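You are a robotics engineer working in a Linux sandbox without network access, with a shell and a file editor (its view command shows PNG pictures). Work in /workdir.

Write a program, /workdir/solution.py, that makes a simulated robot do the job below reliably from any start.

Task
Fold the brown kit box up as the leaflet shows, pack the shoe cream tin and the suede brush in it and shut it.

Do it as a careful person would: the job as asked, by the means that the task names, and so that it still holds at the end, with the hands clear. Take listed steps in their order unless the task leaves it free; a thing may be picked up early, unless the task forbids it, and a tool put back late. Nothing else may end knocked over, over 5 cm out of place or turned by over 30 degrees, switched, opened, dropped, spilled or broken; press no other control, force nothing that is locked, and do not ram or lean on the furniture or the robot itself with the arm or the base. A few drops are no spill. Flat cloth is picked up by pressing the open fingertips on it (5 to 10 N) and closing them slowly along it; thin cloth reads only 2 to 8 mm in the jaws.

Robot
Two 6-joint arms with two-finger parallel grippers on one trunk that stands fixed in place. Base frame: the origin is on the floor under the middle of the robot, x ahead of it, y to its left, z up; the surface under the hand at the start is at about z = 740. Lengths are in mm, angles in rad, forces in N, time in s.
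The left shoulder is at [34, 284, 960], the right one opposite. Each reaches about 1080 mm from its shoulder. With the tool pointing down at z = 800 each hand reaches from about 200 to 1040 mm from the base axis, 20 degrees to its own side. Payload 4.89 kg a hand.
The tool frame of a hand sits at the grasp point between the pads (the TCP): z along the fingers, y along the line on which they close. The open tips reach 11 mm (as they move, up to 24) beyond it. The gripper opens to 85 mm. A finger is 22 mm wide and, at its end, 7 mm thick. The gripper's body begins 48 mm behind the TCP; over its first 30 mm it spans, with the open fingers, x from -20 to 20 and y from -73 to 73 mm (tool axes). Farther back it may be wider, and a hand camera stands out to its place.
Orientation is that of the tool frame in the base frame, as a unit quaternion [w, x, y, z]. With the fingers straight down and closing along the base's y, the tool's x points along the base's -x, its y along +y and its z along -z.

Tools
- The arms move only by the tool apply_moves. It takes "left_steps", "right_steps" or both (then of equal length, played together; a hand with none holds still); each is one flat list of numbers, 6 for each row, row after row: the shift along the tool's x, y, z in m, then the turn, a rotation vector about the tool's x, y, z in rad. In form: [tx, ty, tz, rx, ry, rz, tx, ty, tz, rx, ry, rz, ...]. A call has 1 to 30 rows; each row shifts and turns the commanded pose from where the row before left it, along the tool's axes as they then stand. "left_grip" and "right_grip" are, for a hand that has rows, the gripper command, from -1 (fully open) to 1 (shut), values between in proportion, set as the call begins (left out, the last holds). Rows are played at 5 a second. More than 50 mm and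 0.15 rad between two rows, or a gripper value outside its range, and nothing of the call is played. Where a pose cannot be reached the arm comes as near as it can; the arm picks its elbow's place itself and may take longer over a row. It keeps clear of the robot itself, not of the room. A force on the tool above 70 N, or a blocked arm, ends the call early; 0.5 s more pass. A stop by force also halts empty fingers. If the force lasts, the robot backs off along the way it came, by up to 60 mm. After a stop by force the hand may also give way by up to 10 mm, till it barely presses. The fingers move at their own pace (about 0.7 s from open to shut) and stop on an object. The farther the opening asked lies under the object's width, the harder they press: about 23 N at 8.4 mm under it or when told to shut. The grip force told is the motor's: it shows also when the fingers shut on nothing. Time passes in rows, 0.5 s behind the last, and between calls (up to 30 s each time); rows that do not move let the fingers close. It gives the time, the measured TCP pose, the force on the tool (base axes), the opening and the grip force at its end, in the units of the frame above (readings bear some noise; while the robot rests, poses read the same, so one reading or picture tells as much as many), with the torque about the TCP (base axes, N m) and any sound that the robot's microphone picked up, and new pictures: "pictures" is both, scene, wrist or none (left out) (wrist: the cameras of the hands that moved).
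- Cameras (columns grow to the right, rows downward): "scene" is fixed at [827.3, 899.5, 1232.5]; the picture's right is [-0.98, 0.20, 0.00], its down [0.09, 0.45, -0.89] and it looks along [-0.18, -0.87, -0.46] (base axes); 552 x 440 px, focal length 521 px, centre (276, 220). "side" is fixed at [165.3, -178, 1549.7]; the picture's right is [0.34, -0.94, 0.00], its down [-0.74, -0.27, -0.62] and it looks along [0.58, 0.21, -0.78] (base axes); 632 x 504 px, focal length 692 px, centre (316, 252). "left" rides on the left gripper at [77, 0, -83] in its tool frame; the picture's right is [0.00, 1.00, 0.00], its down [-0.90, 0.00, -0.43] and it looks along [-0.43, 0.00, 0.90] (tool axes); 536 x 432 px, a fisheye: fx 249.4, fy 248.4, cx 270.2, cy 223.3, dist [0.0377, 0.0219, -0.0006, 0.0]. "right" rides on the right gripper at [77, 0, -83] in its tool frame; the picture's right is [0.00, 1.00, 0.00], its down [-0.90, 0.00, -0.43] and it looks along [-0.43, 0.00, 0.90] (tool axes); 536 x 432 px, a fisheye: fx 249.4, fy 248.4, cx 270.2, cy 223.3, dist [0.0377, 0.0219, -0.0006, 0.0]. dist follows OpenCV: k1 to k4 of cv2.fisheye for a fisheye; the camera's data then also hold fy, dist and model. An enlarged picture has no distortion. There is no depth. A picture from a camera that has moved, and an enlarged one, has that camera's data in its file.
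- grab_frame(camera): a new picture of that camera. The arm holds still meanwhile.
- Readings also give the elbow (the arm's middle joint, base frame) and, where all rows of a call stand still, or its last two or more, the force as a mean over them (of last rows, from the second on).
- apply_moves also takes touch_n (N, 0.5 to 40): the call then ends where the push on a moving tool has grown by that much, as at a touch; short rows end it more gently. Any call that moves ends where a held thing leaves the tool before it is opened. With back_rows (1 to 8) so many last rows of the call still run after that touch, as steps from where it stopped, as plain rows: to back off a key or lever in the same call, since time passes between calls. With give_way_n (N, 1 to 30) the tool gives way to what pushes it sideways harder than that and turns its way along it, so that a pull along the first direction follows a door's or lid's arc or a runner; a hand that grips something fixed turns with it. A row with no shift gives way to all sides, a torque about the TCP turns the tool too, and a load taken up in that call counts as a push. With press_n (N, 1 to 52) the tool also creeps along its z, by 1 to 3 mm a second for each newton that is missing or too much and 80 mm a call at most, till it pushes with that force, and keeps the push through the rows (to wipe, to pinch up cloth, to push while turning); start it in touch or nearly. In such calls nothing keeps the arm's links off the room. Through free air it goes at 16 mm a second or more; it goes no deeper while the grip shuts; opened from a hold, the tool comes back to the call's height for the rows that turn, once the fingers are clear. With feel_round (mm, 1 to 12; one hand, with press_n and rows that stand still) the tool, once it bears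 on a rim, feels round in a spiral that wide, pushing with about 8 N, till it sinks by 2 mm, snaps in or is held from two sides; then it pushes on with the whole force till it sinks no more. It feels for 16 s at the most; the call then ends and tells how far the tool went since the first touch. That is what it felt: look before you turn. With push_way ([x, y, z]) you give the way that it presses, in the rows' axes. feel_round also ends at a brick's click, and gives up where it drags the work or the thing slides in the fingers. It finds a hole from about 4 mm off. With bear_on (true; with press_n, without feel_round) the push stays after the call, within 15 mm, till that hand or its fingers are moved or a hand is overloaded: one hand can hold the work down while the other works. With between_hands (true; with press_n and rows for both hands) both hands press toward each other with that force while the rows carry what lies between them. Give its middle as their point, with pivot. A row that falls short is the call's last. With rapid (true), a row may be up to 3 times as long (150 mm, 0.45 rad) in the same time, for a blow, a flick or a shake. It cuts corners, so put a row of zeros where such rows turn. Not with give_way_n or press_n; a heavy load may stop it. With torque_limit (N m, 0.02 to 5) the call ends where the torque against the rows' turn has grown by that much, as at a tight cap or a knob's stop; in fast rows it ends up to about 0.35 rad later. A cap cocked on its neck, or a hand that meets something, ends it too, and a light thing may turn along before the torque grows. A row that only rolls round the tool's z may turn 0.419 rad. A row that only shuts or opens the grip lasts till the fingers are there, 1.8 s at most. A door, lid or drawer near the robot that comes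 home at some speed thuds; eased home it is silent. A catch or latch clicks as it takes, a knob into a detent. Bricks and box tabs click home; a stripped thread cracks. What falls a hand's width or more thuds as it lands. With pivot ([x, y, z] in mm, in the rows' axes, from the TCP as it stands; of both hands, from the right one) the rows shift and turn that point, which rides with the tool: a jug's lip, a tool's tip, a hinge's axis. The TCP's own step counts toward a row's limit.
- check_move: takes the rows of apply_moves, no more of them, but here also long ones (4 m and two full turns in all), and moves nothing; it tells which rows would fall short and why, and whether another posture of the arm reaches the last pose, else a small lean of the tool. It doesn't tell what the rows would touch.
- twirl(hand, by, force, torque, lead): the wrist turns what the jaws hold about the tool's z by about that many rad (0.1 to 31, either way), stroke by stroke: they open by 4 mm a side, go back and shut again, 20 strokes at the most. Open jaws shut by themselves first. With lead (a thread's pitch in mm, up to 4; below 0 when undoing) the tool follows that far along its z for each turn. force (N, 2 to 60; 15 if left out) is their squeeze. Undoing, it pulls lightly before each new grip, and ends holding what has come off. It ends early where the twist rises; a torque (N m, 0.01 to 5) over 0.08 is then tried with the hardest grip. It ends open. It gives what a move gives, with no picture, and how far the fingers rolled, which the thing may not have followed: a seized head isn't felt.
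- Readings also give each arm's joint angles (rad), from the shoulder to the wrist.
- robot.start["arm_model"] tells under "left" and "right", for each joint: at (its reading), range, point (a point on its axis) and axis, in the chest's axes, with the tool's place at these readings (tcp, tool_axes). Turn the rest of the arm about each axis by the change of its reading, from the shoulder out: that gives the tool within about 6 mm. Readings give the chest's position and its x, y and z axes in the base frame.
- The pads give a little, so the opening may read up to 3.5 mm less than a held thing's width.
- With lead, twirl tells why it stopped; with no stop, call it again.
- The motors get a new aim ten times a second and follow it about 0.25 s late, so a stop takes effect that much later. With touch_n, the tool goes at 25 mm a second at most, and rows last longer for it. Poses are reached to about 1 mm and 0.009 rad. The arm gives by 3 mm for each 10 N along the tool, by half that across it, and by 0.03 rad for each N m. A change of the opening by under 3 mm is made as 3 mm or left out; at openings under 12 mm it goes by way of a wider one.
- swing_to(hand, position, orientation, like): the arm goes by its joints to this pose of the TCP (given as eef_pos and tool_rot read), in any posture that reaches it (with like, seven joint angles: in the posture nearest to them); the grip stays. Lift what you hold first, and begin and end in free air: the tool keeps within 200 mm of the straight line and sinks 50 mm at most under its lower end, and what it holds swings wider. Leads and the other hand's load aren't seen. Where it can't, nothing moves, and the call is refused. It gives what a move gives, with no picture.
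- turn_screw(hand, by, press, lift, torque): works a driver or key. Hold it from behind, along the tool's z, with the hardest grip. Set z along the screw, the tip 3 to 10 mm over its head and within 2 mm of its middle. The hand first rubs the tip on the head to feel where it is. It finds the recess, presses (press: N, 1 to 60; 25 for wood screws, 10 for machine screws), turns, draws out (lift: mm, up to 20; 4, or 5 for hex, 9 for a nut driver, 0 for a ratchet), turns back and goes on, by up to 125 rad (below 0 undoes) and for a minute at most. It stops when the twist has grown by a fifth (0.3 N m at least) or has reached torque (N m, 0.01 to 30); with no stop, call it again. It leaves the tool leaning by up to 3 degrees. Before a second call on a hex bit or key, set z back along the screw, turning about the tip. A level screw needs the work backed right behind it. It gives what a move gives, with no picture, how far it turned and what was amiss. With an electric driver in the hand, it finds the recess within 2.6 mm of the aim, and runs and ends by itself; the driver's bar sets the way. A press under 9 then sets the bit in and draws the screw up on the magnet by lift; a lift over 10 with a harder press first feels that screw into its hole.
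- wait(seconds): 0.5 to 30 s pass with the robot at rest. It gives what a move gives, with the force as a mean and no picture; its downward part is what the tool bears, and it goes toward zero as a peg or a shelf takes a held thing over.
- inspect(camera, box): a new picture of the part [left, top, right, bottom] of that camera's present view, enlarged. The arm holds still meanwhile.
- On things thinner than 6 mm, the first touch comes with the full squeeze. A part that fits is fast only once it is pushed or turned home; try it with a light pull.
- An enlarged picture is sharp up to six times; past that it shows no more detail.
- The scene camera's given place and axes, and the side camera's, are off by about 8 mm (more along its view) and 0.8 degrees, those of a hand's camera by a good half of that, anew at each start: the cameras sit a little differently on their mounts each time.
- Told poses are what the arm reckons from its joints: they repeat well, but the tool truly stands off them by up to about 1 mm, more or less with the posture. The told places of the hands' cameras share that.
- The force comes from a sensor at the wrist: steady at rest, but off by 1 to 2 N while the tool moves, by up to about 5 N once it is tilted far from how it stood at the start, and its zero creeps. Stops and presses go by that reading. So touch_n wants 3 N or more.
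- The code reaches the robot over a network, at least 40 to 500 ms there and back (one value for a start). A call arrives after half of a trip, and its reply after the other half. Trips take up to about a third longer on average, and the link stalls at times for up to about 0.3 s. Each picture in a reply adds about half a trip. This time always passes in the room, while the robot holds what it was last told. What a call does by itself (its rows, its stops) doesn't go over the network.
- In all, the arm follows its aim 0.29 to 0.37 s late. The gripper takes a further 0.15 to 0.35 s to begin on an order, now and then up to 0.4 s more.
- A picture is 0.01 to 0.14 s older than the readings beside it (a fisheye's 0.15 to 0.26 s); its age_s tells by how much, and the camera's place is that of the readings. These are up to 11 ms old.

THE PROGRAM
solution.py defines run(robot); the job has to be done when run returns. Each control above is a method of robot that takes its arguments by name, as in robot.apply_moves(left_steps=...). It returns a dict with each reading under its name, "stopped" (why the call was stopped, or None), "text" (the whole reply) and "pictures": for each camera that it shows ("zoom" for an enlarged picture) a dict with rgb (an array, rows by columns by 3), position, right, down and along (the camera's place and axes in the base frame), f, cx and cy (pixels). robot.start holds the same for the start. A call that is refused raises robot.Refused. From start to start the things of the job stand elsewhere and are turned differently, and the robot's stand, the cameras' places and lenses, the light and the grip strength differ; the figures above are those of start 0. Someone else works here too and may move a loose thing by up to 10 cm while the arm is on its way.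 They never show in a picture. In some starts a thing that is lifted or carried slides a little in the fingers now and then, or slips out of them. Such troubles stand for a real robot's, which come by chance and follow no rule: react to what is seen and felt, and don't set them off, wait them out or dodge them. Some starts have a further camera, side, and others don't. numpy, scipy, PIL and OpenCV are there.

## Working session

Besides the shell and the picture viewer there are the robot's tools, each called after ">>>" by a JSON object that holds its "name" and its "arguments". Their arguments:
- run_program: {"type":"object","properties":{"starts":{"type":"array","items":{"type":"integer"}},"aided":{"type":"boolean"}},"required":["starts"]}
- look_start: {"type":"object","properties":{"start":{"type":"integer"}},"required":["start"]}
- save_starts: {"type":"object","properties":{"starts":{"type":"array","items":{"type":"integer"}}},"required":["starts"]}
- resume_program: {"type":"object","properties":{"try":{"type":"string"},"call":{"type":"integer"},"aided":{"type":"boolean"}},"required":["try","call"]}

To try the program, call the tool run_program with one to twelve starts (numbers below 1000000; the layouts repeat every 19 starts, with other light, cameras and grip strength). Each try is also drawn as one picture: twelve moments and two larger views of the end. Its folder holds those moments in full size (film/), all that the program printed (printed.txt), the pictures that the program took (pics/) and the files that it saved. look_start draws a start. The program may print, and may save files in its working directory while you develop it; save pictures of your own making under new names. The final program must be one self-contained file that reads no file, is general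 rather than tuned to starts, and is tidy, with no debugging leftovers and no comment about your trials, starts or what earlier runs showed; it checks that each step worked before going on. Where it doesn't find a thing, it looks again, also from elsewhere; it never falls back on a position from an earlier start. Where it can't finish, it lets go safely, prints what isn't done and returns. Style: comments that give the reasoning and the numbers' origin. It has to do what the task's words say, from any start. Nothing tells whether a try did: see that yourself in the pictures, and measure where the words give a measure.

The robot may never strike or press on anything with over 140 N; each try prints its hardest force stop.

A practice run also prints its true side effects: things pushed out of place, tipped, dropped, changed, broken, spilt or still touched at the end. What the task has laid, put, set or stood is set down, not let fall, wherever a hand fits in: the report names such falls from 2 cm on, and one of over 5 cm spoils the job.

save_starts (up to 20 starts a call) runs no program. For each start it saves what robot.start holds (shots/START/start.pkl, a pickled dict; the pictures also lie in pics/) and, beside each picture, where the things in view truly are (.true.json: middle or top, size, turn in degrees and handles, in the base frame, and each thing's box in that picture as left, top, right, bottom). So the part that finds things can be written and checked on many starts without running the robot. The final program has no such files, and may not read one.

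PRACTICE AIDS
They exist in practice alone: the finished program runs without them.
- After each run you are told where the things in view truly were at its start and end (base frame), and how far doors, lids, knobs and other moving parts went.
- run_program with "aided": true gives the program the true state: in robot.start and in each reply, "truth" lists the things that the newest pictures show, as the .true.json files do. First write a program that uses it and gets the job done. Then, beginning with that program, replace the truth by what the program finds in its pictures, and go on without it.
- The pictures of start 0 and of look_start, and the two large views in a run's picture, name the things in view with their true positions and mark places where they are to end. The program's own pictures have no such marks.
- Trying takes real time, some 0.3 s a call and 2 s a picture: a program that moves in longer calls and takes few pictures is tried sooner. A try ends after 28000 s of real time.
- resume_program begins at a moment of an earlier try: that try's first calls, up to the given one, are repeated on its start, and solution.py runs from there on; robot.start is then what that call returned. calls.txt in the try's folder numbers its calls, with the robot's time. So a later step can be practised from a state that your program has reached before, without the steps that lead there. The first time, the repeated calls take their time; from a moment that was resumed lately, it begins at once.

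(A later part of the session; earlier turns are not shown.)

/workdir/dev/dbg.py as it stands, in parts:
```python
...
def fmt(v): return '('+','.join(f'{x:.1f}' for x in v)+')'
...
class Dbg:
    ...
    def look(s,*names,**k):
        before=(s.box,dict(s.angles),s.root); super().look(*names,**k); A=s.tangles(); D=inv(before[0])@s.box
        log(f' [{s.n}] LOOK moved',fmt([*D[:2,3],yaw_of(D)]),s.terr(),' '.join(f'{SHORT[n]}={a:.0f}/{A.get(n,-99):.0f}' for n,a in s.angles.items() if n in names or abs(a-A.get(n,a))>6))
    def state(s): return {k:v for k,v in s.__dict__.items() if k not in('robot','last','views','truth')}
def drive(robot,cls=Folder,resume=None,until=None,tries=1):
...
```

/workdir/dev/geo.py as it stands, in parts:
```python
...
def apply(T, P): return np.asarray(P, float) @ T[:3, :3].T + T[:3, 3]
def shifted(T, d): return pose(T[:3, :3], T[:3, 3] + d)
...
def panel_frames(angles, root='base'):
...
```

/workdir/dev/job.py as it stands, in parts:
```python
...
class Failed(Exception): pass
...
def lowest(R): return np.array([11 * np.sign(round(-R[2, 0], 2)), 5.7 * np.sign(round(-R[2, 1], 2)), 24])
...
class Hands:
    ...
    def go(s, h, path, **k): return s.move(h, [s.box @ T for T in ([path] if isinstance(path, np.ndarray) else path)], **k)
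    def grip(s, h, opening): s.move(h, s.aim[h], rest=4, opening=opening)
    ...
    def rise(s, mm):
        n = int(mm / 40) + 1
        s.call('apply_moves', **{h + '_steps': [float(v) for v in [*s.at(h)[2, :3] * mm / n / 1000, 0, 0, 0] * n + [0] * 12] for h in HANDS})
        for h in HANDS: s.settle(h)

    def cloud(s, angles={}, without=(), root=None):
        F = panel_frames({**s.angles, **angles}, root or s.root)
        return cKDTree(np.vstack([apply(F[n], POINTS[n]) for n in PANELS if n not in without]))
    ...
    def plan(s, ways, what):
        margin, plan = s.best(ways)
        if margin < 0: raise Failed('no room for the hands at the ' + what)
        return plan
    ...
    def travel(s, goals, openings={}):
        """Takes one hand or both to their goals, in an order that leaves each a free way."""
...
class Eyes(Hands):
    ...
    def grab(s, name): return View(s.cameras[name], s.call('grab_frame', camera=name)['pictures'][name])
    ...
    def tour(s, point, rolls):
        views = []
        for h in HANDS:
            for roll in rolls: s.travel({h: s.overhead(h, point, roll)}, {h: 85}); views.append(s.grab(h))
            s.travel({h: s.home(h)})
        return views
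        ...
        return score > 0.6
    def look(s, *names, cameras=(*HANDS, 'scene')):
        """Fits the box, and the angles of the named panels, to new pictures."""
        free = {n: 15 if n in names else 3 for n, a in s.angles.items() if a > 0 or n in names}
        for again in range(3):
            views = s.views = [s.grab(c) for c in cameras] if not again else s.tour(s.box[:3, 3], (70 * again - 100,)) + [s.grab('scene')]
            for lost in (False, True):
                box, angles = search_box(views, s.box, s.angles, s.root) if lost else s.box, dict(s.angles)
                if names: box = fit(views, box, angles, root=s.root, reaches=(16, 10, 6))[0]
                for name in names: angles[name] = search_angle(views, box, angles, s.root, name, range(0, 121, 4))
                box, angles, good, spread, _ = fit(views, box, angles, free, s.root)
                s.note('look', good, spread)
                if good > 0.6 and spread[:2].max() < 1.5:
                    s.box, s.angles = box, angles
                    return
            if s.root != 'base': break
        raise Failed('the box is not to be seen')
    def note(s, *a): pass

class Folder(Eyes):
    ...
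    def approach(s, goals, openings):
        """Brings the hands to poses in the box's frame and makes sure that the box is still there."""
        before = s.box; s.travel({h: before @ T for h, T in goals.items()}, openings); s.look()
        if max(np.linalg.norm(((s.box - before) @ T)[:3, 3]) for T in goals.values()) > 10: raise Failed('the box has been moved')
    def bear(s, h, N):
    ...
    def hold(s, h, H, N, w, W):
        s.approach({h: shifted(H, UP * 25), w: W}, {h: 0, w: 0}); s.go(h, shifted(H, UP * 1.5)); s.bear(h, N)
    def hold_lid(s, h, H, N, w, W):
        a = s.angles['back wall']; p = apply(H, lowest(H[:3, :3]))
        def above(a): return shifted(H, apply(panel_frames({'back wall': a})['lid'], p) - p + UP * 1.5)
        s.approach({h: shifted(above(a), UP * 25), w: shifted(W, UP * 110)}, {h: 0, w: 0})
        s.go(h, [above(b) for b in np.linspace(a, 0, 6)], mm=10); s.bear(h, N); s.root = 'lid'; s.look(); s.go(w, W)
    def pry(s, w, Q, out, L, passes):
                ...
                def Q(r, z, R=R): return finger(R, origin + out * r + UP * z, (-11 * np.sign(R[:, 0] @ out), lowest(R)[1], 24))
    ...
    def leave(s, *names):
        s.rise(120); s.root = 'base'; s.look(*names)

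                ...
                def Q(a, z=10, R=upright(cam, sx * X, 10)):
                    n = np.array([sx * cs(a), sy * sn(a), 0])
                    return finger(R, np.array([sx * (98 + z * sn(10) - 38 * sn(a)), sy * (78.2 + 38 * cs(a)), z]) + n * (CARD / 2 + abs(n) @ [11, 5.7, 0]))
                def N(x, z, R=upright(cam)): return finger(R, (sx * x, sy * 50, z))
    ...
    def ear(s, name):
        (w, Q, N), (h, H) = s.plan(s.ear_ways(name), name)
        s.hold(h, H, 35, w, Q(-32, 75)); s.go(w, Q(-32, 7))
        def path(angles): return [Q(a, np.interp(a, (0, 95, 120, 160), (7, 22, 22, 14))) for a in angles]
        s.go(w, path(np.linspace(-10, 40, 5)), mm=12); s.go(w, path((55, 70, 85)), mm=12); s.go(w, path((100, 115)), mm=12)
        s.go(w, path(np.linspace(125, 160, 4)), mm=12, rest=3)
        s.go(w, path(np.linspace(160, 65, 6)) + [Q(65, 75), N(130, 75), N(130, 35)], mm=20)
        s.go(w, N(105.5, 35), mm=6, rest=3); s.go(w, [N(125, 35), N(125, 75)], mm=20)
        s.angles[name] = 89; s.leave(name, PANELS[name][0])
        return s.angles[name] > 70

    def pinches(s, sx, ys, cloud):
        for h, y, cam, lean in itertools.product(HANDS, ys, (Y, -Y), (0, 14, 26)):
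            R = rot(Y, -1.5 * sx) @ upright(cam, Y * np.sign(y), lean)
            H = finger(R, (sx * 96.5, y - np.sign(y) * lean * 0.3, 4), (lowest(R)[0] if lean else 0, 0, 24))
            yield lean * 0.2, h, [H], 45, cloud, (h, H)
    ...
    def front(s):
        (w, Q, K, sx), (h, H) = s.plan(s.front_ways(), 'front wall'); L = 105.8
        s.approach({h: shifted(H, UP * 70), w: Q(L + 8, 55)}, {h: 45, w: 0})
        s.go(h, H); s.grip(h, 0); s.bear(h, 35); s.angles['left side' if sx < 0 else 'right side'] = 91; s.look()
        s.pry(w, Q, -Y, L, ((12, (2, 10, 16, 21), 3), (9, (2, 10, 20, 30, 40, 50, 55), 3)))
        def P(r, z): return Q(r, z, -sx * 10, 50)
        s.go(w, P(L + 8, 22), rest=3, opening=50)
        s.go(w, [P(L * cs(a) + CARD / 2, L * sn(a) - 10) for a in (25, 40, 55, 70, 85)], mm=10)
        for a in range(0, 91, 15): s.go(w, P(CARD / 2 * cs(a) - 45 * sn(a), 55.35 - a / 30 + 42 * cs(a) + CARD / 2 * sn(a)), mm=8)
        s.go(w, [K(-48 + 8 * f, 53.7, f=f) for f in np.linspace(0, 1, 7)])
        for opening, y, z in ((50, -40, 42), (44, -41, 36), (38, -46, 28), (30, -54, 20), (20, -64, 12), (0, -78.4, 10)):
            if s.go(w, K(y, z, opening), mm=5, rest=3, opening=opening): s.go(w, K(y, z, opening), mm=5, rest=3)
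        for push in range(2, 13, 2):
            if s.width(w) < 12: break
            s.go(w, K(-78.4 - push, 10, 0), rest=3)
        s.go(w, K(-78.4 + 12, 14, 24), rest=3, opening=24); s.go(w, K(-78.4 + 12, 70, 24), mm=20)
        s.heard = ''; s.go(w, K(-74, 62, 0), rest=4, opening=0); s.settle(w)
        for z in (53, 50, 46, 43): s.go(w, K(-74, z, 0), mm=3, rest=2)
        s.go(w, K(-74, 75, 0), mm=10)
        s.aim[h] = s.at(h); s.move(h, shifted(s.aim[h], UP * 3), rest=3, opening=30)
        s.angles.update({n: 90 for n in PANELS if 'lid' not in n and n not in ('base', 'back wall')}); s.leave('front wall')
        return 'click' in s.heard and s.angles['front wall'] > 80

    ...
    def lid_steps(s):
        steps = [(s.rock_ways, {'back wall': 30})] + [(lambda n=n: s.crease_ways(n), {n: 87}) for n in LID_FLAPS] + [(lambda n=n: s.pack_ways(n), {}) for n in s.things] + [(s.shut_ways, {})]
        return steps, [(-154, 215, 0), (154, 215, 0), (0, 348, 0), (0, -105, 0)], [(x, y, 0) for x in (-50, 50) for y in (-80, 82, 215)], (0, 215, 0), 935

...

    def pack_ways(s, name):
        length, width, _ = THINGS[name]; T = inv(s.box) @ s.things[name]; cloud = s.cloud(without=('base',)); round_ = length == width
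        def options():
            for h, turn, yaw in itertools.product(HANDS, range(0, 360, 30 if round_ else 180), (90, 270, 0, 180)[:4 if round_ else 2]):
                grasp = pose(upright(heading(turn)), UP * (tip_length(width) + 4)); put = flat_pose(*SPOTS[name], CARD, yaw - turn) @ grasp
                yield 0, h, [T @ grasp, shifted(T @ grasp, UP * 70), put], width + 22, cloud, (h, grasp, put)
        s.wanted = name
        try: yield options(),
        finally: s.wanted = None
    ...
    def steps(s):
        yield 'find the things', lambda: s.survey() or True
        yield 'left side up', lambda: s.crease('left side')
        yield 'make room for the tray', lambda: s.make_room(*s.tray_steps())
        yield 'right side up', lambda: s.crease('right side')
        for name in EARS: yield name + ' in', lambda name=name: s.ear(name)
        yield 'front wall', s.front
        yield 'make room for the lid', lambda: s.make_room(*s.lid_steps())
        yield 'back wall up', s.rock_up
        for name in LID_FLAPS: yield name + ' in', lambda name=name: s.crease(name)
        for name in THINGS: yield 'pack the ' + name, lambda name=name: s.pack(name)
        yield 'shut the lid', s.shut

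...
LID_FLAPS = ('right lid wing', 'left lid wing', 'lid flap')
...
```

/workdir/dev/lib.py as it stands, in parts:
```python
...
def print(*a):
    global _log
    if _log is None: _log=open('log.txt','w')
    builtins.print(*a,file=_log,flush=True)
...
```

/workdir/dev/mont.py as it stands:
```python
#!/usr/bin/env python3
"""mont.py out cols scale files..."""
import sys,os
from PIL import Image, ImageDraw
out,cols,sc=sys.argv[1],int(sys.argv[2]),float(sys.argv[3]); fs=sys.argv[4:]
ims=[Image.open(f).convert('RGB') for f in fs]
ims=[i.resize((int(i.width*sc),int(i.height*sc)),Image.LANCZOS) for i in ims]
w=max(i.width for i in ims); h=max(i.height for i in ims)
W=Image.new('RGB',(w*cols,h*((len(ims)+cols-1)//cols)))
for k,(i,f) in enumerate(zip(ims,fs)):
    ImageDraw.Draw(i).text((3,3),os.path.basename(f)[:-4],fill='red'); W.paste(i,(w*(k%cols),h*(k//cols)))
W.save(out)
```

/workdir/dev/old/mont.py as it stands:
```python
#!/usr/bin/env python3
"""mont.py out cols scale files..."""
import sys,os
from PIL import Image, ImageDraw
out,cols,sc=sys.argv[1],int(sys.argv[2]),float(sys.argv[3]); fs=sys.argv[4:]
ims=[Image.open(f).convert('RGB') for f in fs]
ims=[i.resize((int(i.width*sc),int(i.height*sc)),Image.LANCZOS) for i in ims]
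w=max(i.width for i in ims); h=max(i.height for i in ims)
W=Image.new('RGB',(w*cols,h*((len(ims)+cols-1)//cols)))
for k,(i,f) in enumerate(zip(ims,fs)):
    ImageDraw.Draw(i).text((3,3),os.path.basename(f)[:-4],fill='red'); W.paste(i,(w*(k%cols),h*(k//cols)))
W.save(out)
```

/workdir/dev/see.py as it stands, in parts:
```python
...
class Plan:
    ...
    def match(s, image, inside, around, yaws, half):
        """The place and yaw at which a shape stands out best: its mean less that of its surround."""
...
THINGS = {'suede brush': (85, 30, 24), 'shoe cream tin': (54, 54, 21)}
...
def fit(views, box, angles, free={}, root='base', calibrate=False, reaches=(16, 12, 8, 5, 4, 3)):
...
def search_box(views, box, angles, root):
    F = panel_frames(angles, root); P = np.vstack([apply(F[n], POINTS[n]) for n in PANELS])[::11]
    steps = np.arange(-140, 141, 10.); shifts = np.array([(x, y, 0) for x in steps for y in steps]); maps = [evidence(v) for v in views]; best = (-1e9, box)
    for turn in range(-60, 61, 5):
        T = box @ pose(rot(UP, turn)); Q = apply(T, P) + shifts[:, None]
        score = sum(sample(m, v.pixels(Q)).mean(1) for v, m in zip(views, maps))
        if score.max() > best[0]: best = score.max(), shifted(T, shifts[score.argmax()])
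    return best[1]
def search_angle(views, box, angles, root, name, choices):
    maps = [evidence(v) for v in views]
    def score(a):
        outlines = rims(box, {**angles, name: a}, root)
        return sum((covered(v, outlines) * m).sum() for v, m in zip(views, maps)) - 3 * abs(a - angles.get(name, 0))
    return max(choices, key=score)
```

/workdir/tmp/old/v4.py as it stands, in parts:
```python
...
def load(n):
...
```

View /workdir/tmp/m.png

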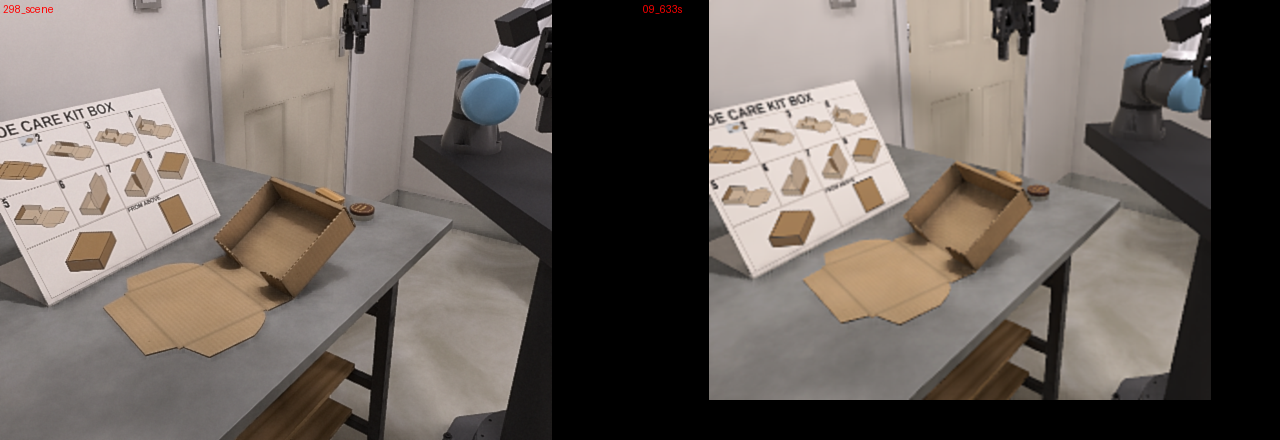

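```bash
cd /workdir && python3 - <<'E'
p='dev/job.py'; t=open(p).read()
a=t.index("    def look(s, *names"); b=t.index("    def note(s")
t=t[:a]+'''    def match(s, views, names, root, lost):
        free = {n: 15 if n in names else 3 for n, a in s.angles.items() if a > 0 or n in names}
        box, angles = search_box(views, s.box, s.angles, root) if lost else s.box, dict(s.angles)
        if names: box = fit(views, box, angles, root=root, reaches=(16, 10, 6))[0]
        for name in names: angles[name] = search_angle(views, box, angles, root, name, range(0, 121, 4))
        box, angles, good, spread, _ = fit(views, box, angles, free, root)
        s.note('look', good, spread)
        return good * (spread[:2].max() < 1.5), box, angles, root
    def look(s, *names, holding=False):
        """Fits the box, and the angles of the named panels, to new pictures."""
        roots = ('base', 'lid') if 15 < s.angles.get('back wall', 0) < 70 and not holding else (s.root,)
        for roll in (None,) if holding else (None, -30, 40):
            views = s.views = [s.grab(h) for h in HANDS] if roll is None else s.tour(s.box[:3, 3], (roll,))
            views.append(s.grab('scene'))
            for lost in (False, True):
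                good, *found = max((s.match(views, names, root, lost) for root in roots), key=lambda m: m[0])
                if good > 0.6:
                    s.box, s.angles, s.root = found
                    return
        raise Failed('the box is not to be seen')
'''+t[b:]
t=t.replace("""        a = s.angles['back wall']; p = apply(H, lowest(H[:3, :3]))
""","""        a = s.angles['back wall']; p = apply(H, lowest(H[:3, :3]))
        if s.root == 'lid': return s.hold(h, H, N, w, W)
""")
t=t.replace("s.root = 'lid'; s.look(); s.go(w, W)","s.root = 'lid'; s.look(holding=True); s.go(w, W)")
t=t.replace("= 91; s.look()","= 91; s.look(holding=True)")
t=t.replace("""        s.rise(120); s.root = 'base'; s.look(*names)""","""        s.rise(120); s.look(*names)""")
t=t.replace("""before = s.box; s.travel({h: before @ T for h, T in goals.items()}, openings); s.look()
        if max(""","""before, root = s.box, s.root; s.travel({h: before @ T for h, T in goals.items()}, openings); s.look()
        if s.root != root or max(""")
t=t.replace("""    def pack_ways(s, name):""","""    def rocked(s, part=1): return panel_frames({'back wall': s.angles['back wall'] * part}, 'lid')['base']
    def set_down_ways(s):
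        def options(side, sx):
            clouds = [s.cloud(without=[n for n in PANELS if side in n and 'lid' not in n or n == 'base'], root=root) for root in ('lid', 'base')]
            for cost, h, (H,), w, *_ in s.pinches(sx, (-20, 20), None):
                yield cost, h, [s.rocked() @ H, H], w, clouds, (h, shifted(H, UP * 12))
        yield [o for side in SIDES.items() for o in options(*side)],
    def set_down(s):
        if s.root == 'base': return True
        h, H = s.plan(s.set_down_ways(), 'tray'); s.approach({h: s.rocked() @ shifted(H, UP * 60)}, {h: 45})
        s.go(h, s.rocked() @ H); s.grip(h, 0); s.go(h, [s.rocked(f) @ H for f in np.linspace(1, 0, 9)], mm=15, rest=2)
        s.grip(h, 30); s.go(h, shifted(H, UP * 150), rest=2); s.look()
        return s.root == 'base'

    def pack_ways(s, name):""")
t=t.replace("""for n in LID_FLAPS] + [(lambda n=n: s.pack_ways(n)""","""for n in LID_FLAPS] + [(s.set_down_ways, {})] + [(lambda n=n: s.pack_ways(n)""")
t=t.replace("""        for name in THINGS: yield 'pack the '""","""        yield 'set the tray down', s.set_down
        for name in THINGS: yield 'pack the '""")
t=t.replace("""        s.go(w, path(np.linspace(-10, 40, 5)), mm=12); s.go(w, path((55, 70, 85)), mm=12); s.go(w, path((100, 115)), mm=12)
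        s.go(w, path(np.linspace(125, 160, 4)), mm=12, rest=3)
        s.go(w, path(np.linspace(160, 65, 6)) + [Q(65, 75), N(130, 75), N(130, 35)], mm=20)
        s.go(w, N(105.5, 35), mm=6, rest=3); s.go(w, [N(125, 35), N(125, 75)], mm=20)
""","""        s.go(w, path(np.linspace(-10, 160, 14)), mm=14, rest=3)
        s.go(w, path(np.linspace(160, 65, 6)) + [Q(65, 75)], mm=20)
        if 'back' in name:
            s.go(w, [N(130, 75), N(130, 35)]); s.go(w, N(106.5, 35), mm=6, rest=3); s.go(w, N(125, 35))
""")
open(p,'w').write(t)
p='dev/dbg.py'; t=open(p).read()
t=t.replace("""LOOK moved',fmt(""","""LOOK',s.root[0],fmt(""")
open(p,'w').write(t)
E
cat > solution.py <<'E'
import sys; sys.path.insert(0,'/workdir/dev')
from dbg import *
def run(robot): drive(robot,resume=('038_start7',10))
E
```

```text
(no output)
```

>>> {"name": "resume_program", "arguments": {"try": "037_start7", "call": 214, "aided": true}}

```text
start 7: the program ran to its end; ended at 967 s after 166 calls; force stops 0; side effects: none; picture: runs/039_start7/film.png
truly, at the start (base frame, mm): brown kit box middle [624.0, 24.0, 741.0], turned -58.0 degrees; shoe cream tin middle [435.0, -154.0, 750.0], turned -134.0 degrees; brown kit box inside top [626.0, 25.0, 743.0], turned -58.0 degrees; suede brush middle [486.0, -241.0, 752.0], turned -68.0 degrees; brown kit box left back ear middle [651.0, 184.0, 741.0], turned to 0.0 degrees (shut 90.0, open 0.0); brown kit box left lid wing middle [747.0, 230.0, 741.0], turned to 0.0 degrees (shut 90.0, open 0.0); brown kit box left side middle [560.0, 128.0, 741.0], turned to 0.0 degrees (shut 90.0, open 0.0); brown kit box back wall middle [716.0, 80.0, 741.0], turned to -0.0 degrees (shut 90.0, open 0.0); brown kit box lid middle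 [803.0, 134.0, 741.0], turned to 0.0 degrees (shut 90.0, open 0.0); brown kit box lid flap middle [886.0, 185.0, 741.0], turned to 0.0 degrees (shut 90.0, open 0.0); brown kit box left front ear middle [469.0, 71.0, 741.0], turned to -0.0 degrees (shut 90.0, open 0.0); brown kit box right lid wing middle [864.0, 40.0, 741.0], turned to 0.0 degrees (shut 90.0, open 0.0); brown kit box right back ear middle [779.0, -24.0, 741.0], turned to 0.0 degrees (shut 90.0, open 0.0); brown kit box front wall middle [533.0, -32.0, 741.0], turned to -0.0 degrees (shut 90.0, open 0.0); brown kit box right side middle [689.0, -80.0, 741.0], turned to 0.0 degrees (shut 90.0, open 0.0); brown kit box wall top middle [509.0, -48.0, 741.0], turned to -0.0 degrees (shut 90.0, open 0.0)
truly, at the end (base frame, mm): brown kit box middle [618.0, 25.0, 741.0], turned -59.0 degrees; shoe cream tin middle [599.0, 55.0, 753.0], turned -43.0 degrees; brown kit box inside top [620.0, 26.0, 743.0], turned -59.0 degrees; suede brush middle [640.0, -13.0, 755.0], turned -149.0 degrees; brown kit box lid middle [623.0, 28.0, 789.0], turned to 92.7 degrees (shut 90.0, open 0.0); brown kit box wall top middle [551.0, -15.0, 793.0], turned to 86.6 degrees (shut 90.0, open 0.0); brown kit box inner wall middle [554.0, -13.0, 768.0], turned to 92.5 degrees (shut 90.0, open 0.0); brown kit box lid flap middle [557.0, -11.0, 765.0], turned to 87.5 degrees (shut 90.0, open 0.0); brown kit box front wall middle [548.0, -17.0, 767.0], turned to 89.4 degrees (shut 90.0, open 0.0); brown kit box left lid wing middle [573.0, 106.0, 769.0], turned to 88.8 degrees (shut 90.0, open 0.0); brown kit box right lid wing middle [668.0, -53.0, 769.0], turned to 88.0 degrees (shut 90.0, open 0.0); brown kit box left side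 middle [569.0, 108.0, 767.0], turned to 91.0 degrees (shut 90.0, open 0.0); brown kit box back wall middle [688.0, 67.0, 767.0], turned to 89.8 degrees (shut 90.0, open 0.0); brown kit box right side middle [668.0, -58.0, 767.0], turned to 89.5 degrees (shut 90.0, open 0.0); brown kit box left back ear middle [651.0, 123.0, 766.0], turned to 89.6 degrees (shut 90.0, open 0.0); brown kit box right back ear middle [721.0, 7.0, 767.0], turned to 89.6 degrees (shut 90.0, open 0.0)
truly, parts that move: brown kit box left back ear turns from 90 (shut) to 0 (open) degrees: 0 at the start, 0 to 90 on the way, 89.6 at the end; brown kit box left lid wing turns from 90 (shut) to 0 (open) degrees: 0 at the start, 0 to 163.9 on the way, 88.8 at the end; brown kit box left side turns from 90 (shut) to 0 (open) degrees: 0 at the start, 0 to 91.1 on the way, 91 at the end; brown kit box back wall turns from 90 (shut) to 0 (open) degrees: -0 at the start, -0 to 90.5 on the way, 89.8 at the end; brown kit box lid turns from 90 (shut) to 0 (open) degrees: 0 at the start, -0.6 to 92.7 on the way, 92.7 at the end; brown kit box lid flap turns from 90 (shut) to 0 (open) degrees: 0 at the start, 0 to 159.9 on the way, 87.5 at the end; brown kit box left front ear turns from 90 (shut) to 0 (open) degrees: -0 at the start, -0 to 89.8 on the way, 89.6 at the end; brown kit box right lid wing turns from 90 (shut) to 0 (open) degrees: 0 at the start, 0 to 158.7 on the way, 88 at the end
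```

```bash
cd /workdir && cat runs/039_start7/log.txt | cut -c1-150
```

```text
== 10 back wall up @214 t=546 cpu=1
 plan back wall 19 [('r', ''), ('l', 38)]
 [219] LOOK b (0.3,0.2,-0.2) d(0.2,1.0,-0.2) 
 [220] hold:227 L(-5.0,111.1,11.6) F(0.0,0.0,0.2)   d(0.2,1.0,-0.2)
 [221] bear:225 L(-5.4,110.9,7.3) F(1.7,-1.6,29.1)   d(0.2,1.0,-0.2)
 [222] rock_up:394 R(0.6,-104.4,21.4) F(-0.2,-0.9,0.5)   d(0.2,1.0,-0.2)
 [223] rock_up:394 R(-0.1,-93.0,20.7) F(-0.7,-5.2,1.0)   d(0.2,1.0,-0.2)
 [224] rock_up:395 R(-0.2,-61.5,99.7) F(1.5,-5.2,1.7)  BW=30 d(0.0,10.8,-0.4)
 [225] rock_up:395 R(0.1,-19.2,139.4) F(0.1,-4.5,3.3)  BW=50 d(0.4,27.8,-0.3)
 [226] rock_up:395 R(0.1,33.4,161.9) F(1.4,-3.6,5.1)  BW=70 LBE=89 RBE=88 d(0.3,50.4,-0.3)
 [227] rock_up:395 R(0.2,85.0,166.0) F(1.2,-0.9,4.4)  BW=88 d(0.3,73.2,-0.4)
 [228] rock_up:396 R(-0.3,-36.8,125.9) F(1.6,-4.1,4.3)  BW=42 RBE=86 d(0.1,20.4,-0.3)
 [229] rock_up:396 R(-0.4,-82.6,165.7) F(-0.0,-1.0,0.0)  BW=32 LBE=86 d(0.2,12.8,-0.3)
  look 0.39 [0.53 0.68 0.   0.21]
 [233] LOOK l (-0.5,-0.1,-0.0) d(0.4,1.0,-0.3) BW=32/32
== 11 right lid wing in @233 t=589 cpu=6
 plan right lid wing 22 [('r', ''), ('l', 38)]
  look 0.11 [0.8  1.15 0.   0.47]
  look 0.73 [0.31 0.36 0.   0.11]
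 [238] LOOK l (0.3,-0.3,-0.2) d(0.3,1.3,-0.0) 
 [239] hold:227 L(-16.6,205.1,11.2) F(0.4,-0.3,0.2)   d(0.3,1.3,-0.0)
 [240] bear:225 L(-17.3,204.1,6.9) F(4.6,-2.8,35.4)   d(0.3,1.3,-0.0)
 [241] pry:235 R(154.4,219.8,6.9) F(0.5,-1.3,0.1)   d(0.3,1.3,-0.0)
 [242] pry:235 R(154.3,220.3,1.0) F(0.7,2.5,3.6)   d(0.3,1.3,-0.0)
 [243] pry:238 R(148.8,220.6,1.3) F(0.5,0.2,0.6)   d(0.3,1.3,-0.0)
 [244] pry:242 R(146.2,220.5,1.1) F(-0.4,0.5,0.5)   d(0.1,1.4,-0.0)
 [245] pry:242 R(146.2,220.4,1.2) F(5.8,-0.6,0.3)   d(0.1,1.4,-0.0)
 [246] pry:242 R(146.0,220.4,1.4) F(10.9,2.4,0.1)   d(0.1,1.4,-0.0)
 [247] pry:242 R(146.0,220.5,1.6) F(12.8,0.1,-0.1)   d(0.1,1.5,0.1)
 [248] pry:244 R(132.7,220.6,22.2) F(0.2,-0.4,-0.4)  RW=8 d(-0.2,1.7,0.1)
 [249] pry:245 R(150.1,220.1,8.3) F(-0.3,1.0,0.0)   d(-0.2,1.7,0.1)
 [250] crease:265 R(139.7,220.2,19.2) F(14.7,-3.2,3.2)  RW=32 d(-0.2,1.7,0.1)
 [251] crease:266 R(75.1,220.6,13.7) F(1.4,-0.4,4.0)  RW=159 d(-0.2,1.7,0.1)
 [252] crease:267 R(131.5,220.7,71.6) F(-0.4,0.7,-0.5)  RW=86 d(-0.2,1.7,0.1)
  look 0.59 [0.45 0.62 0.   0.2 ]
 [256] LOOK l (-0.8,-0.1,0.2) d(0.1,1.3,-0.1) BW=32/32 RW=84/86
== 12 left lid wing in @256 t=644 cpu=11
 plan left lid wing 22 [('l', ''), ('r', 27)]
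  look 0.18 [1.5  1.56 0.   0.23]
 [262] LOOK l (0.9,-0.1,-0.1) d(-0.9,1.4,-0.1) 
 [263] hold:227 R(10.1,219.5,9.6) F(0.6,-0.8,0.2)   d(-0.8,1.4,-0.0)
 [264] bear:225 R(9.8,218.4,5.2) F(-2.8,2.6,33.2)   d(-0.8,1.4,-0.0)
 [265] pry:235 L(-153.8,209.1,5.8) F(0.5,-0.2,0.1)   d(-0.8,1.4,-0.0)
 [266] pry:235 L(-154.2,209.2,0.6) F(-0.6,-2.9,5.4)   d(-0.8,1.4,-0.0)
 [267] pry:238 L(-149.7,209.3,0.6) F(-1.3,0.1,0.8)   d(-0.8,1.4,-0.0)
 [268] pry:242 L(-146.7,209.0,0.6) F(-2.1,-0.3,0.5)   d(-0.8,1.4,-0.0)
 [269] pry:242 L(-146.6,209.1,0.7) F(-11.1,-2.4,1.8)   d(-0.8,1.4,-0.0)
 [270] pry:242 L(-146.5,209.1,0.7) F(-13.6,-1.4,1.7)   d(-0.8,1.4,-0.0)
 [271] pry:244 L(-140.4,209.3,21.5) F(-14.5,-2.0,1.7)  LW=29 d(-0.4,1.6,-0.2)
 [272] pry:245 L(-152.6,209.5,7.4) F(-0.4,0.1,-0.7)  LW=9 d(-0.4,1.6,-0.2)
 [273] crease:265 L(-139.7,209.5,16.6) F(-20.0,-3.1,5.6)  LW=32 d(-0.2,1.5,-0.2)
 [274] crease:266 L(-75.0,209.7,11.0) F(-2.8,-0.4,3.3)  LW=164 d(-0.2,1.5,-0.2)
 [275] crease:267 L(-131.9,209.6,69.8) F(-0.4,0.5,-0.3)  LW=89 d(-0.2,1.5,-0.2)
  look 0.53 [0.39 0.46 0.   0.14]
 [279] LOOK l (1.1,0.2,0.1) d(-1.0,1.3,-0.2) BW=31/32 LW=89/89
== 13 lid flap in @279 t=704 cpu=18
 plan lid flap 21 [('l', ''), ('r', 27)]
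  look 0.06 [1.42 4.15 0.   0.53]
  look 0.65 [0.43 0.55 0.   0.17]
 [284] LOOK l (-1.2,-0.9,-0.1) d(0.2,2.1,-0.2) 
 [285] hold:227 R(-7.1,196.8,9.4) F(0.7,0.3,-0.1)   d(0.2,2.1,-0.2)
 [286] bear:225 R(-7.1,196.1,6.7) F(-2.6,3.4,33.6)   d(-0.0,2.2,-0.2)
 [287] pry:235 L(4.8,348.6,5.8) F(-0.1,-0.4,0.4)   d(0.2,2.1,-0.2)
 [288] pry:235 L(5.6,348.0,1.6) F(-0.2,0.0,0.3)   d(0.2,2.1,-0.2)
 [289] pry:238 L(5.9,342.6,2.6) F(-0.1,0.4,-0.1)   d(0.2,2.1,-0.2)
 [290] pry:242 L(5.7,341.3,2.6) F(1.1,6.0,-0.3)   d(0.2,2.1,-0.2)
 [291] pry:242 L(5.7,341.1,3.3) F(1.3,9.3,-0.4)   d(0.2,2.1,-0.2)
 [292] pry:242 L(5.7,341.0,3.3) F(1.7,12.3,-0.2)  FLAP=2 d(0.1,2.0,-0.2)
 [293] pry:242 L(5.7,340.9,3.4) F(1.6,12.5,-0.1)   d(0.1,1.8,-0.1)
 [294] pry:242 L(5.6,340.8,3.9) F(2.0,15.7,0.0)   d(0.1,1.8,-0.1)
 [295] pry:244 L(5.4,332.4,26.9) F(0.5,11.2,2.1)  FLAP=36 d(0.2,1.7,-0.1)
 [296] pry:245 L(5.2,344.8,9.8) F(-0.6,-0.0,-0.5)  FLAP=11 d(0.2,1.4,-0.0)
 [297] crease:265 L(5.4,331.6,22.3) F(0.4,12.7,4.5)  FLAP=40 d(0.2,1.4,-0.0)
 [298] crease:266 L(5.8,268.1,14.7) F(-2.0,1.9,2.4)  FLAP=160 d(0.3,1.4,-0.1)
 [299] crease:267 L(5.8,325.1,73.0) F(-0.1,0.1,-0.3)  FLAP=87 d(0.3,1.3,-0.2)
  look 0.56 [0.47 0.63 0.   0.16]
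 [303] LOOK l (0.4,0.3,0.0) d(-0.2,0.8,-0.2) BW=31/31 FLAP=88/87
== 14 set the tray down @303 t=762 cpu=22
 plan tray 22 [('r', 2)]
  look 0.32 [1.47 0.91 0.   0.15]
 [307] LOOK l (-0.7,0.6,0.2) d(0.5,0.2,-0.4) 
 [308] set_down:410 R(-97.5,3.1,66.6) F(0.1,0.4,-0.1) w44  d(0.5,0.2,-0.4)
 [309] set_down:410 R(-97.2,3.4,66.7) F(-0.5,0.4,0.6) w3  d(-1.1,0.1,-0.5)
 [310] set_down:410 R(-97.3,-18.7,15.9) F(0.6,1.0,-0.2) w3 BW=30 d(-1.1,-10.8,0.2)
 [311] set_down:411 R(-97.3,-18.7,16.0) F(0.8,0.9,-1.0) w30  d(-1.3,-10.9,0.1)
 [312] set_down:411 R(-96.8,-19.3,165.6) F(0.7,-0.0,-1.3) w30  d(-1.3,-10.9,0.1)
  look 0.36 [1.4  0.87 0.   0.12]
 [315] LOOK b (-2.0,1.6,0.6) d(0.8,0.5,-0.4) 
== 15 pack the suede brush @315 t=787 cpu=24
 plan suede brush 13 [('l', 0)]
 [320] pack:429 L(159.0,-250.6,38.3) F(0.2,-0.6,0.2) w52  d(0.7,0.5,-0.4)
 [321] pack:429 L(158.9,-251.1,3.1) F(0.1,-0.3,0.6) w52  d(0.7,0.5,-0.4)
 [322] pack:429 L(158.9,-251.2,3.4) F(0.1,-0.3,1.0) w30  d(0.7,0.5,-0.4)
 [323] pack:432 L(159.1,-250.5,73.5) F(0.2,-0.1,-0.3) w30  d(0.7,0.5,-0.4)
 [325] pack:435 L(45.1,0.1,26.4) F(0.4,0.1,0.1) w30  d(0.8,0.5,-0.4)
  ![326] stopped in row 7 (left hand): the force on the tool changed by as much as was asked; the commanded p 
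 [326] pack:435 L(45.2,0.1,6.6) F(0.5,0.1,0.8) w30  d(0.8,0.5,-0.4)
 [327] pack:437 L(45.1,0.1,6.6) F(0.2,-0.3,0.5) w46  d(0.8,0.5,-0.4)
 [328] pack:437 L(44.4,-0.4,156.6) F(0.3,-0.3,0.1) w46  d(0.8,0.5,-0.4)
  look 0.67 [0.42 0.42 0.   0.2 ]
 [331] LOOK b (-0.5,-1.1,-0.2) d(1.2,1.5,-0.2) 
== 16 pack the shoe cream tin @331 t=833 cpu=27
 plan shoe cream tin 22 [('r', 0)]
 [335] pack:429 R(61.5,-247.7,34.4) F(0.0,1.0,-0.2) w76  d(1.2,1.5,-0.2)
 [336] pack:429 R(61.3,-248.0,-0.5) F(0.0,1.0,0.1) w76  d(1.2,1.5,-0.2)
 [337] pack:429 R(61.3,-247.8,-0.1) F(0.2,1.1,0.6) w54  d(1.2,1.5,-0.2)
 [338] pack:432 R(61.2,-247.9,69.7) F(-0.0,0.6,-0.9) w54  d(1.2,1.5,-0.2)
 [343] pack:435 R(-32.3,0.4,23.3) F(-0.3,0.8,0.6) w54  d(1.2,1.5,-0.2)
  ![344] stopped in row 8 (right hand): the force on the tool changed by as much as was asked; the commanded  
 [344] pack:435 R(-32.1,0.6,2.7) F(-0.1,0.5,0.3) w54  d(1.2,1.5,-0.2)
 [345] pack:437 R(-32.1,0.6,2.7) F(-0.2,0.1,0.5) w70  d(1.2,1.5,-0.2)
 [346] pack:437 R(-31.4,0.1,152.6) F(-0.1,0.2,0.4) w70  d(1.2,1.5,-0.2)
  look 0.65 [0.53 0.54 0.   0.19]
 [349] LOOK b (1.5,0.1,0.2) d(-0.3,1.5,-0.4) 
== 17 shut the lid @349 t=891 cpu=29
 plan lid 22 [('l', ''), ('r', '')]
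  look 0.29 [0.82 1.98 0.   0.92]
 [356] LOOK b (-0.7,1.1,-0.1) d(0.5,0.4,-0.2) 
 [357] hold:227 R(0.5,-84.7,54.2) F(0.5,0.1,0.2)   d(0.5,0.4,-0.2)
 [358] bear:225 R(0.5,-87.5,47.8) F(-1.3,-3.1,24.2)   d(0.5,0.4,-0.2)
 [359] shut:462 L(-1.5,95.0,187.4) F(-0.3,0.7,0.3)  BW=85 LBE=89 LID=7 RBE=89 d(0.6,0.6,-0.1)
 [360] shut:462 L(-1.7,31.3,163.5) F(1.0,1.3,0.9)  BW=90 LID=28 d(0.5,0.6,-0.1)
 [361] shut:462 L(-1.7,-4.1,123.8) F(-0.0,0.4,1.4)  LID=53 d(0.6,0.9,-0.1)
 [362] shut:462 L(-1.9,-13.5,102.6) F(0.1,1.0,1.3)  LID=64 d(0.6,0.9,-0.1)
 [363] shut:463 R(0.7,-73.9,66.7) F(0.5,-1.5,-0.8)  FLAP=100 d(0.6,1.4,-0.2)
 [364] shut:464 L(-1.1,-15.4,94.7) F(0.8,0.4,2.2)  LID=68 FLAP=106 d(0.9,1.4,-0.2)
 [365] shut:464 R(0.4,-75.8,60.5) F(0.2,-0.8,0.0)  FLAP=104 d(0.8,1.3,-0.2)
 [366] shut:464 L(-1.4,-16.6,88.3) F(0.3,-0.2,2.1)  LID=71 d(0.9,1.4,-0.2)
 [367] shut:464 R(-0.0,-77.0,55.5) F(-0.5,0.3,0.3)   d(0.9,1.4,-0.2)
 [368] shut:464 L(-1.3,-18.0,81.1) F(-0.1,-0.3,2.2)  LID=75 d(1.0,1.4,-0.1)
 [369] shut:464 R(0.4,-77.8,54.5) F(0.6,-0.1,6.5)  FLAP=101 d(1.0,1.4,-0.1)
 [370] shut:465 R(0.7,-158.8,93.3) F(0.4,0.7,-0.4)  FLAP=97 d(1.0,1.4,-0.1)
 [371] shut:467 L(-1.3,-18.0,72.8) F(0.4,0.1,1.5)  LID=80 RW=88 d(1.0,1.4,-0.1)
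 [372] shut:467 L(-0.7,-18.7,64.8) F(-0.0,-0.4,1.1)  LID=84 FLAP=94 d(1.0,1.5,-0.1)
 [373] shut:467 L(-1.3,-18.0,59.0) F(-0.3,0.2,1.8)  LID=88 FLAP=91 d(1.0,1.4,-0.1)
 [374] shut:467 L(-1.3,-18.1,55.2) F(0.2,-0.6,1.9)  LID=91 FLAP=90 d(1.0,1.4,-0.1)
 [375] shut:467 L(-0.9,-17.4,51.9) F(-0.8,-1.1,2.0)  LID=93 FLAP=88 d(1.0,1.4,-0.1)
 [376] shut:469 L(-0.8,-18.9,69.6) F(-0.2,0.1,-0.3)   d(1.0,1.4,-0.1)
 [380] LOOK b (-0.4,1.6,0.1) d(1.4,-0.2,-0.2) LID=88/93
END 380 t=964 BW=90 FW=89 IW=92 LBE=90 LW=89 LS=91 LID=93 FLAP=88 RBE=90 RW=88 RS=90 WT=87
```

View /workdir/runs/039_start7/film.png

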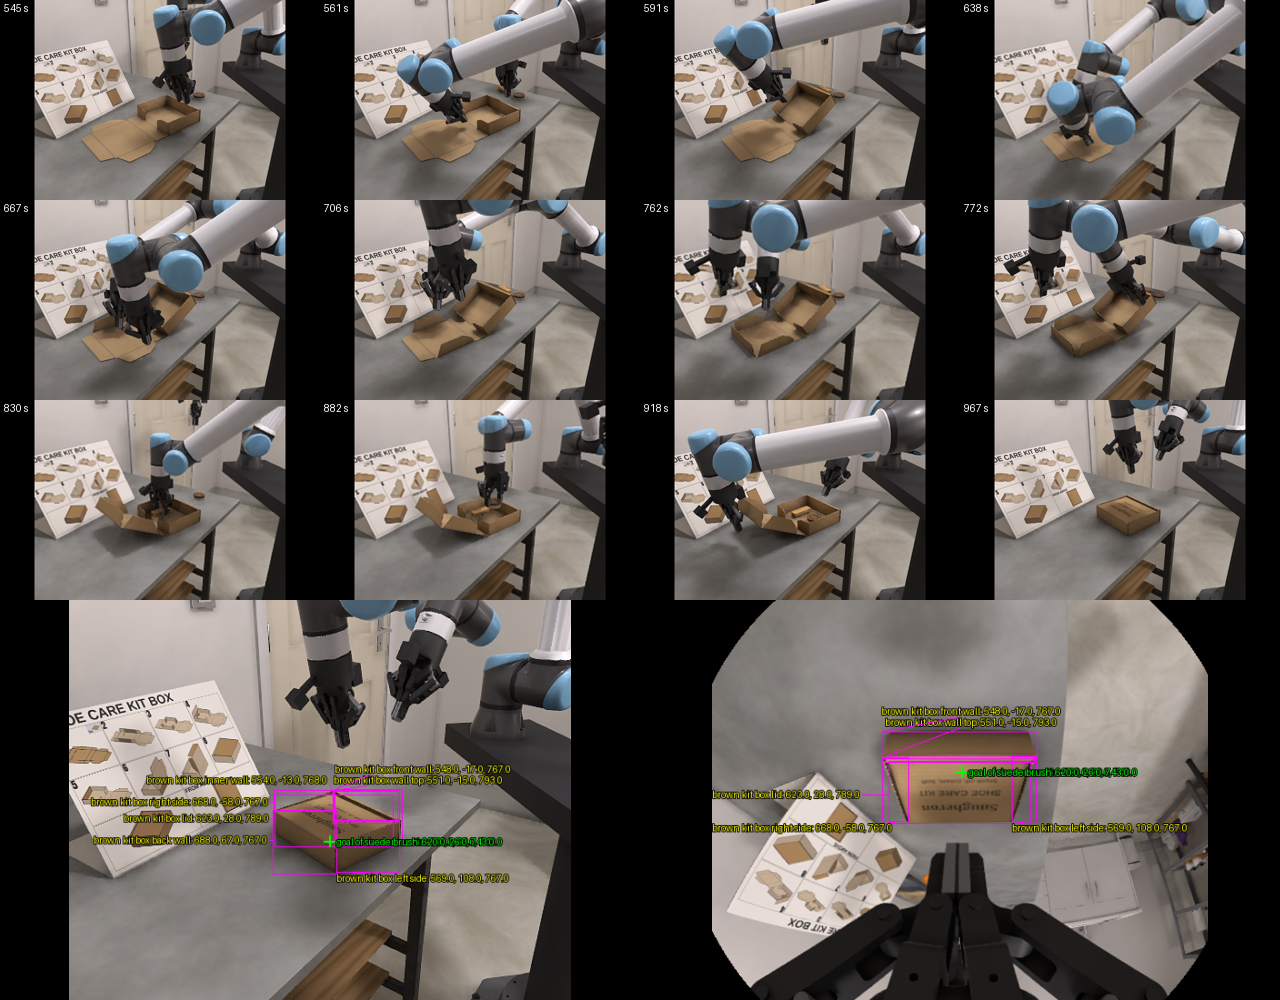

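```bash
cd /workdir; mkdir -p bak; cp dev/job.py bak/job_039.py; ls runs/039_start7/pics | tail -14
```

```text
396_scene.json
396_scene.png
401_left.json
401_left.png
402_right.json
402_right.png
403_scene.json
403_scene.png
425_left.json
425_left.png
426_right.json
426_right.png
427_scene.json
427_scene.png
```

```bash
cd /workdir && ls runs/039_start7/pics/*.png | tail -17 | tr '\n' ' '; python3 - <<'E'
import sys,json,glob; sys.path.insert(0,'dev')
from see import *
from PIL import Image
fs=sorted(glob.glob('runs/039_start7/pics/*.png'))
sel=[f for f in fs if int(f.split('/')[-1][:3])>=360 and 'scene' not in f][:8]
tiles=[]
for f in sel:
    p=json.load(open(f[:-4]+'.json')); rgb=np.array(Image.open(f).convert('RGB'))
    tiles.append(f)
print(tiles)
E
python3 dev/mont.py tmp/m.png 3 0.8 $(ls runs/039_start7/pics/*.png | grep -v scene | tail -10 | head -6)
```

```text
runs/039_start7/pics/358_left.png runs/039_start7/pics/359_right.png runs/039_start7/pics/360_scene.png runs/039_start7/pics/364_left.png runs/039_start7/pics/375_left.png runs/039_start7/pics/376_right.png runs/039_start7/pics/377_scene.png runs/039_start7/pics/380_right.png runs/039_start7/pics/394_left.png runs/039_start7/pics/395_right.png runs/039_start7/pics/396_scene.png runs/039_start7/pics/401_left.png runs/039_start7/pics/402_right.png runs/039_start7/pics/403_scene.png runs/039_start7/pics/425_left.png runs/039_start7/pics/426_right.png runs/039_start7/pics/427_scene.png ['runs/039_start7/pics/364_left.png', 'runs/039_start7/pics/375_left.png', 'runs/039_start7/pics/376_right.png', 'runs/039_start7/pics/380_right.png', 'runs/039_start7/pics/394_left.png', 'runs/039_start7/pics/395_right.png', 'runs/039_start7/pics/401_left.png', 'runs/039_start7/pics/402_right.png']
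```

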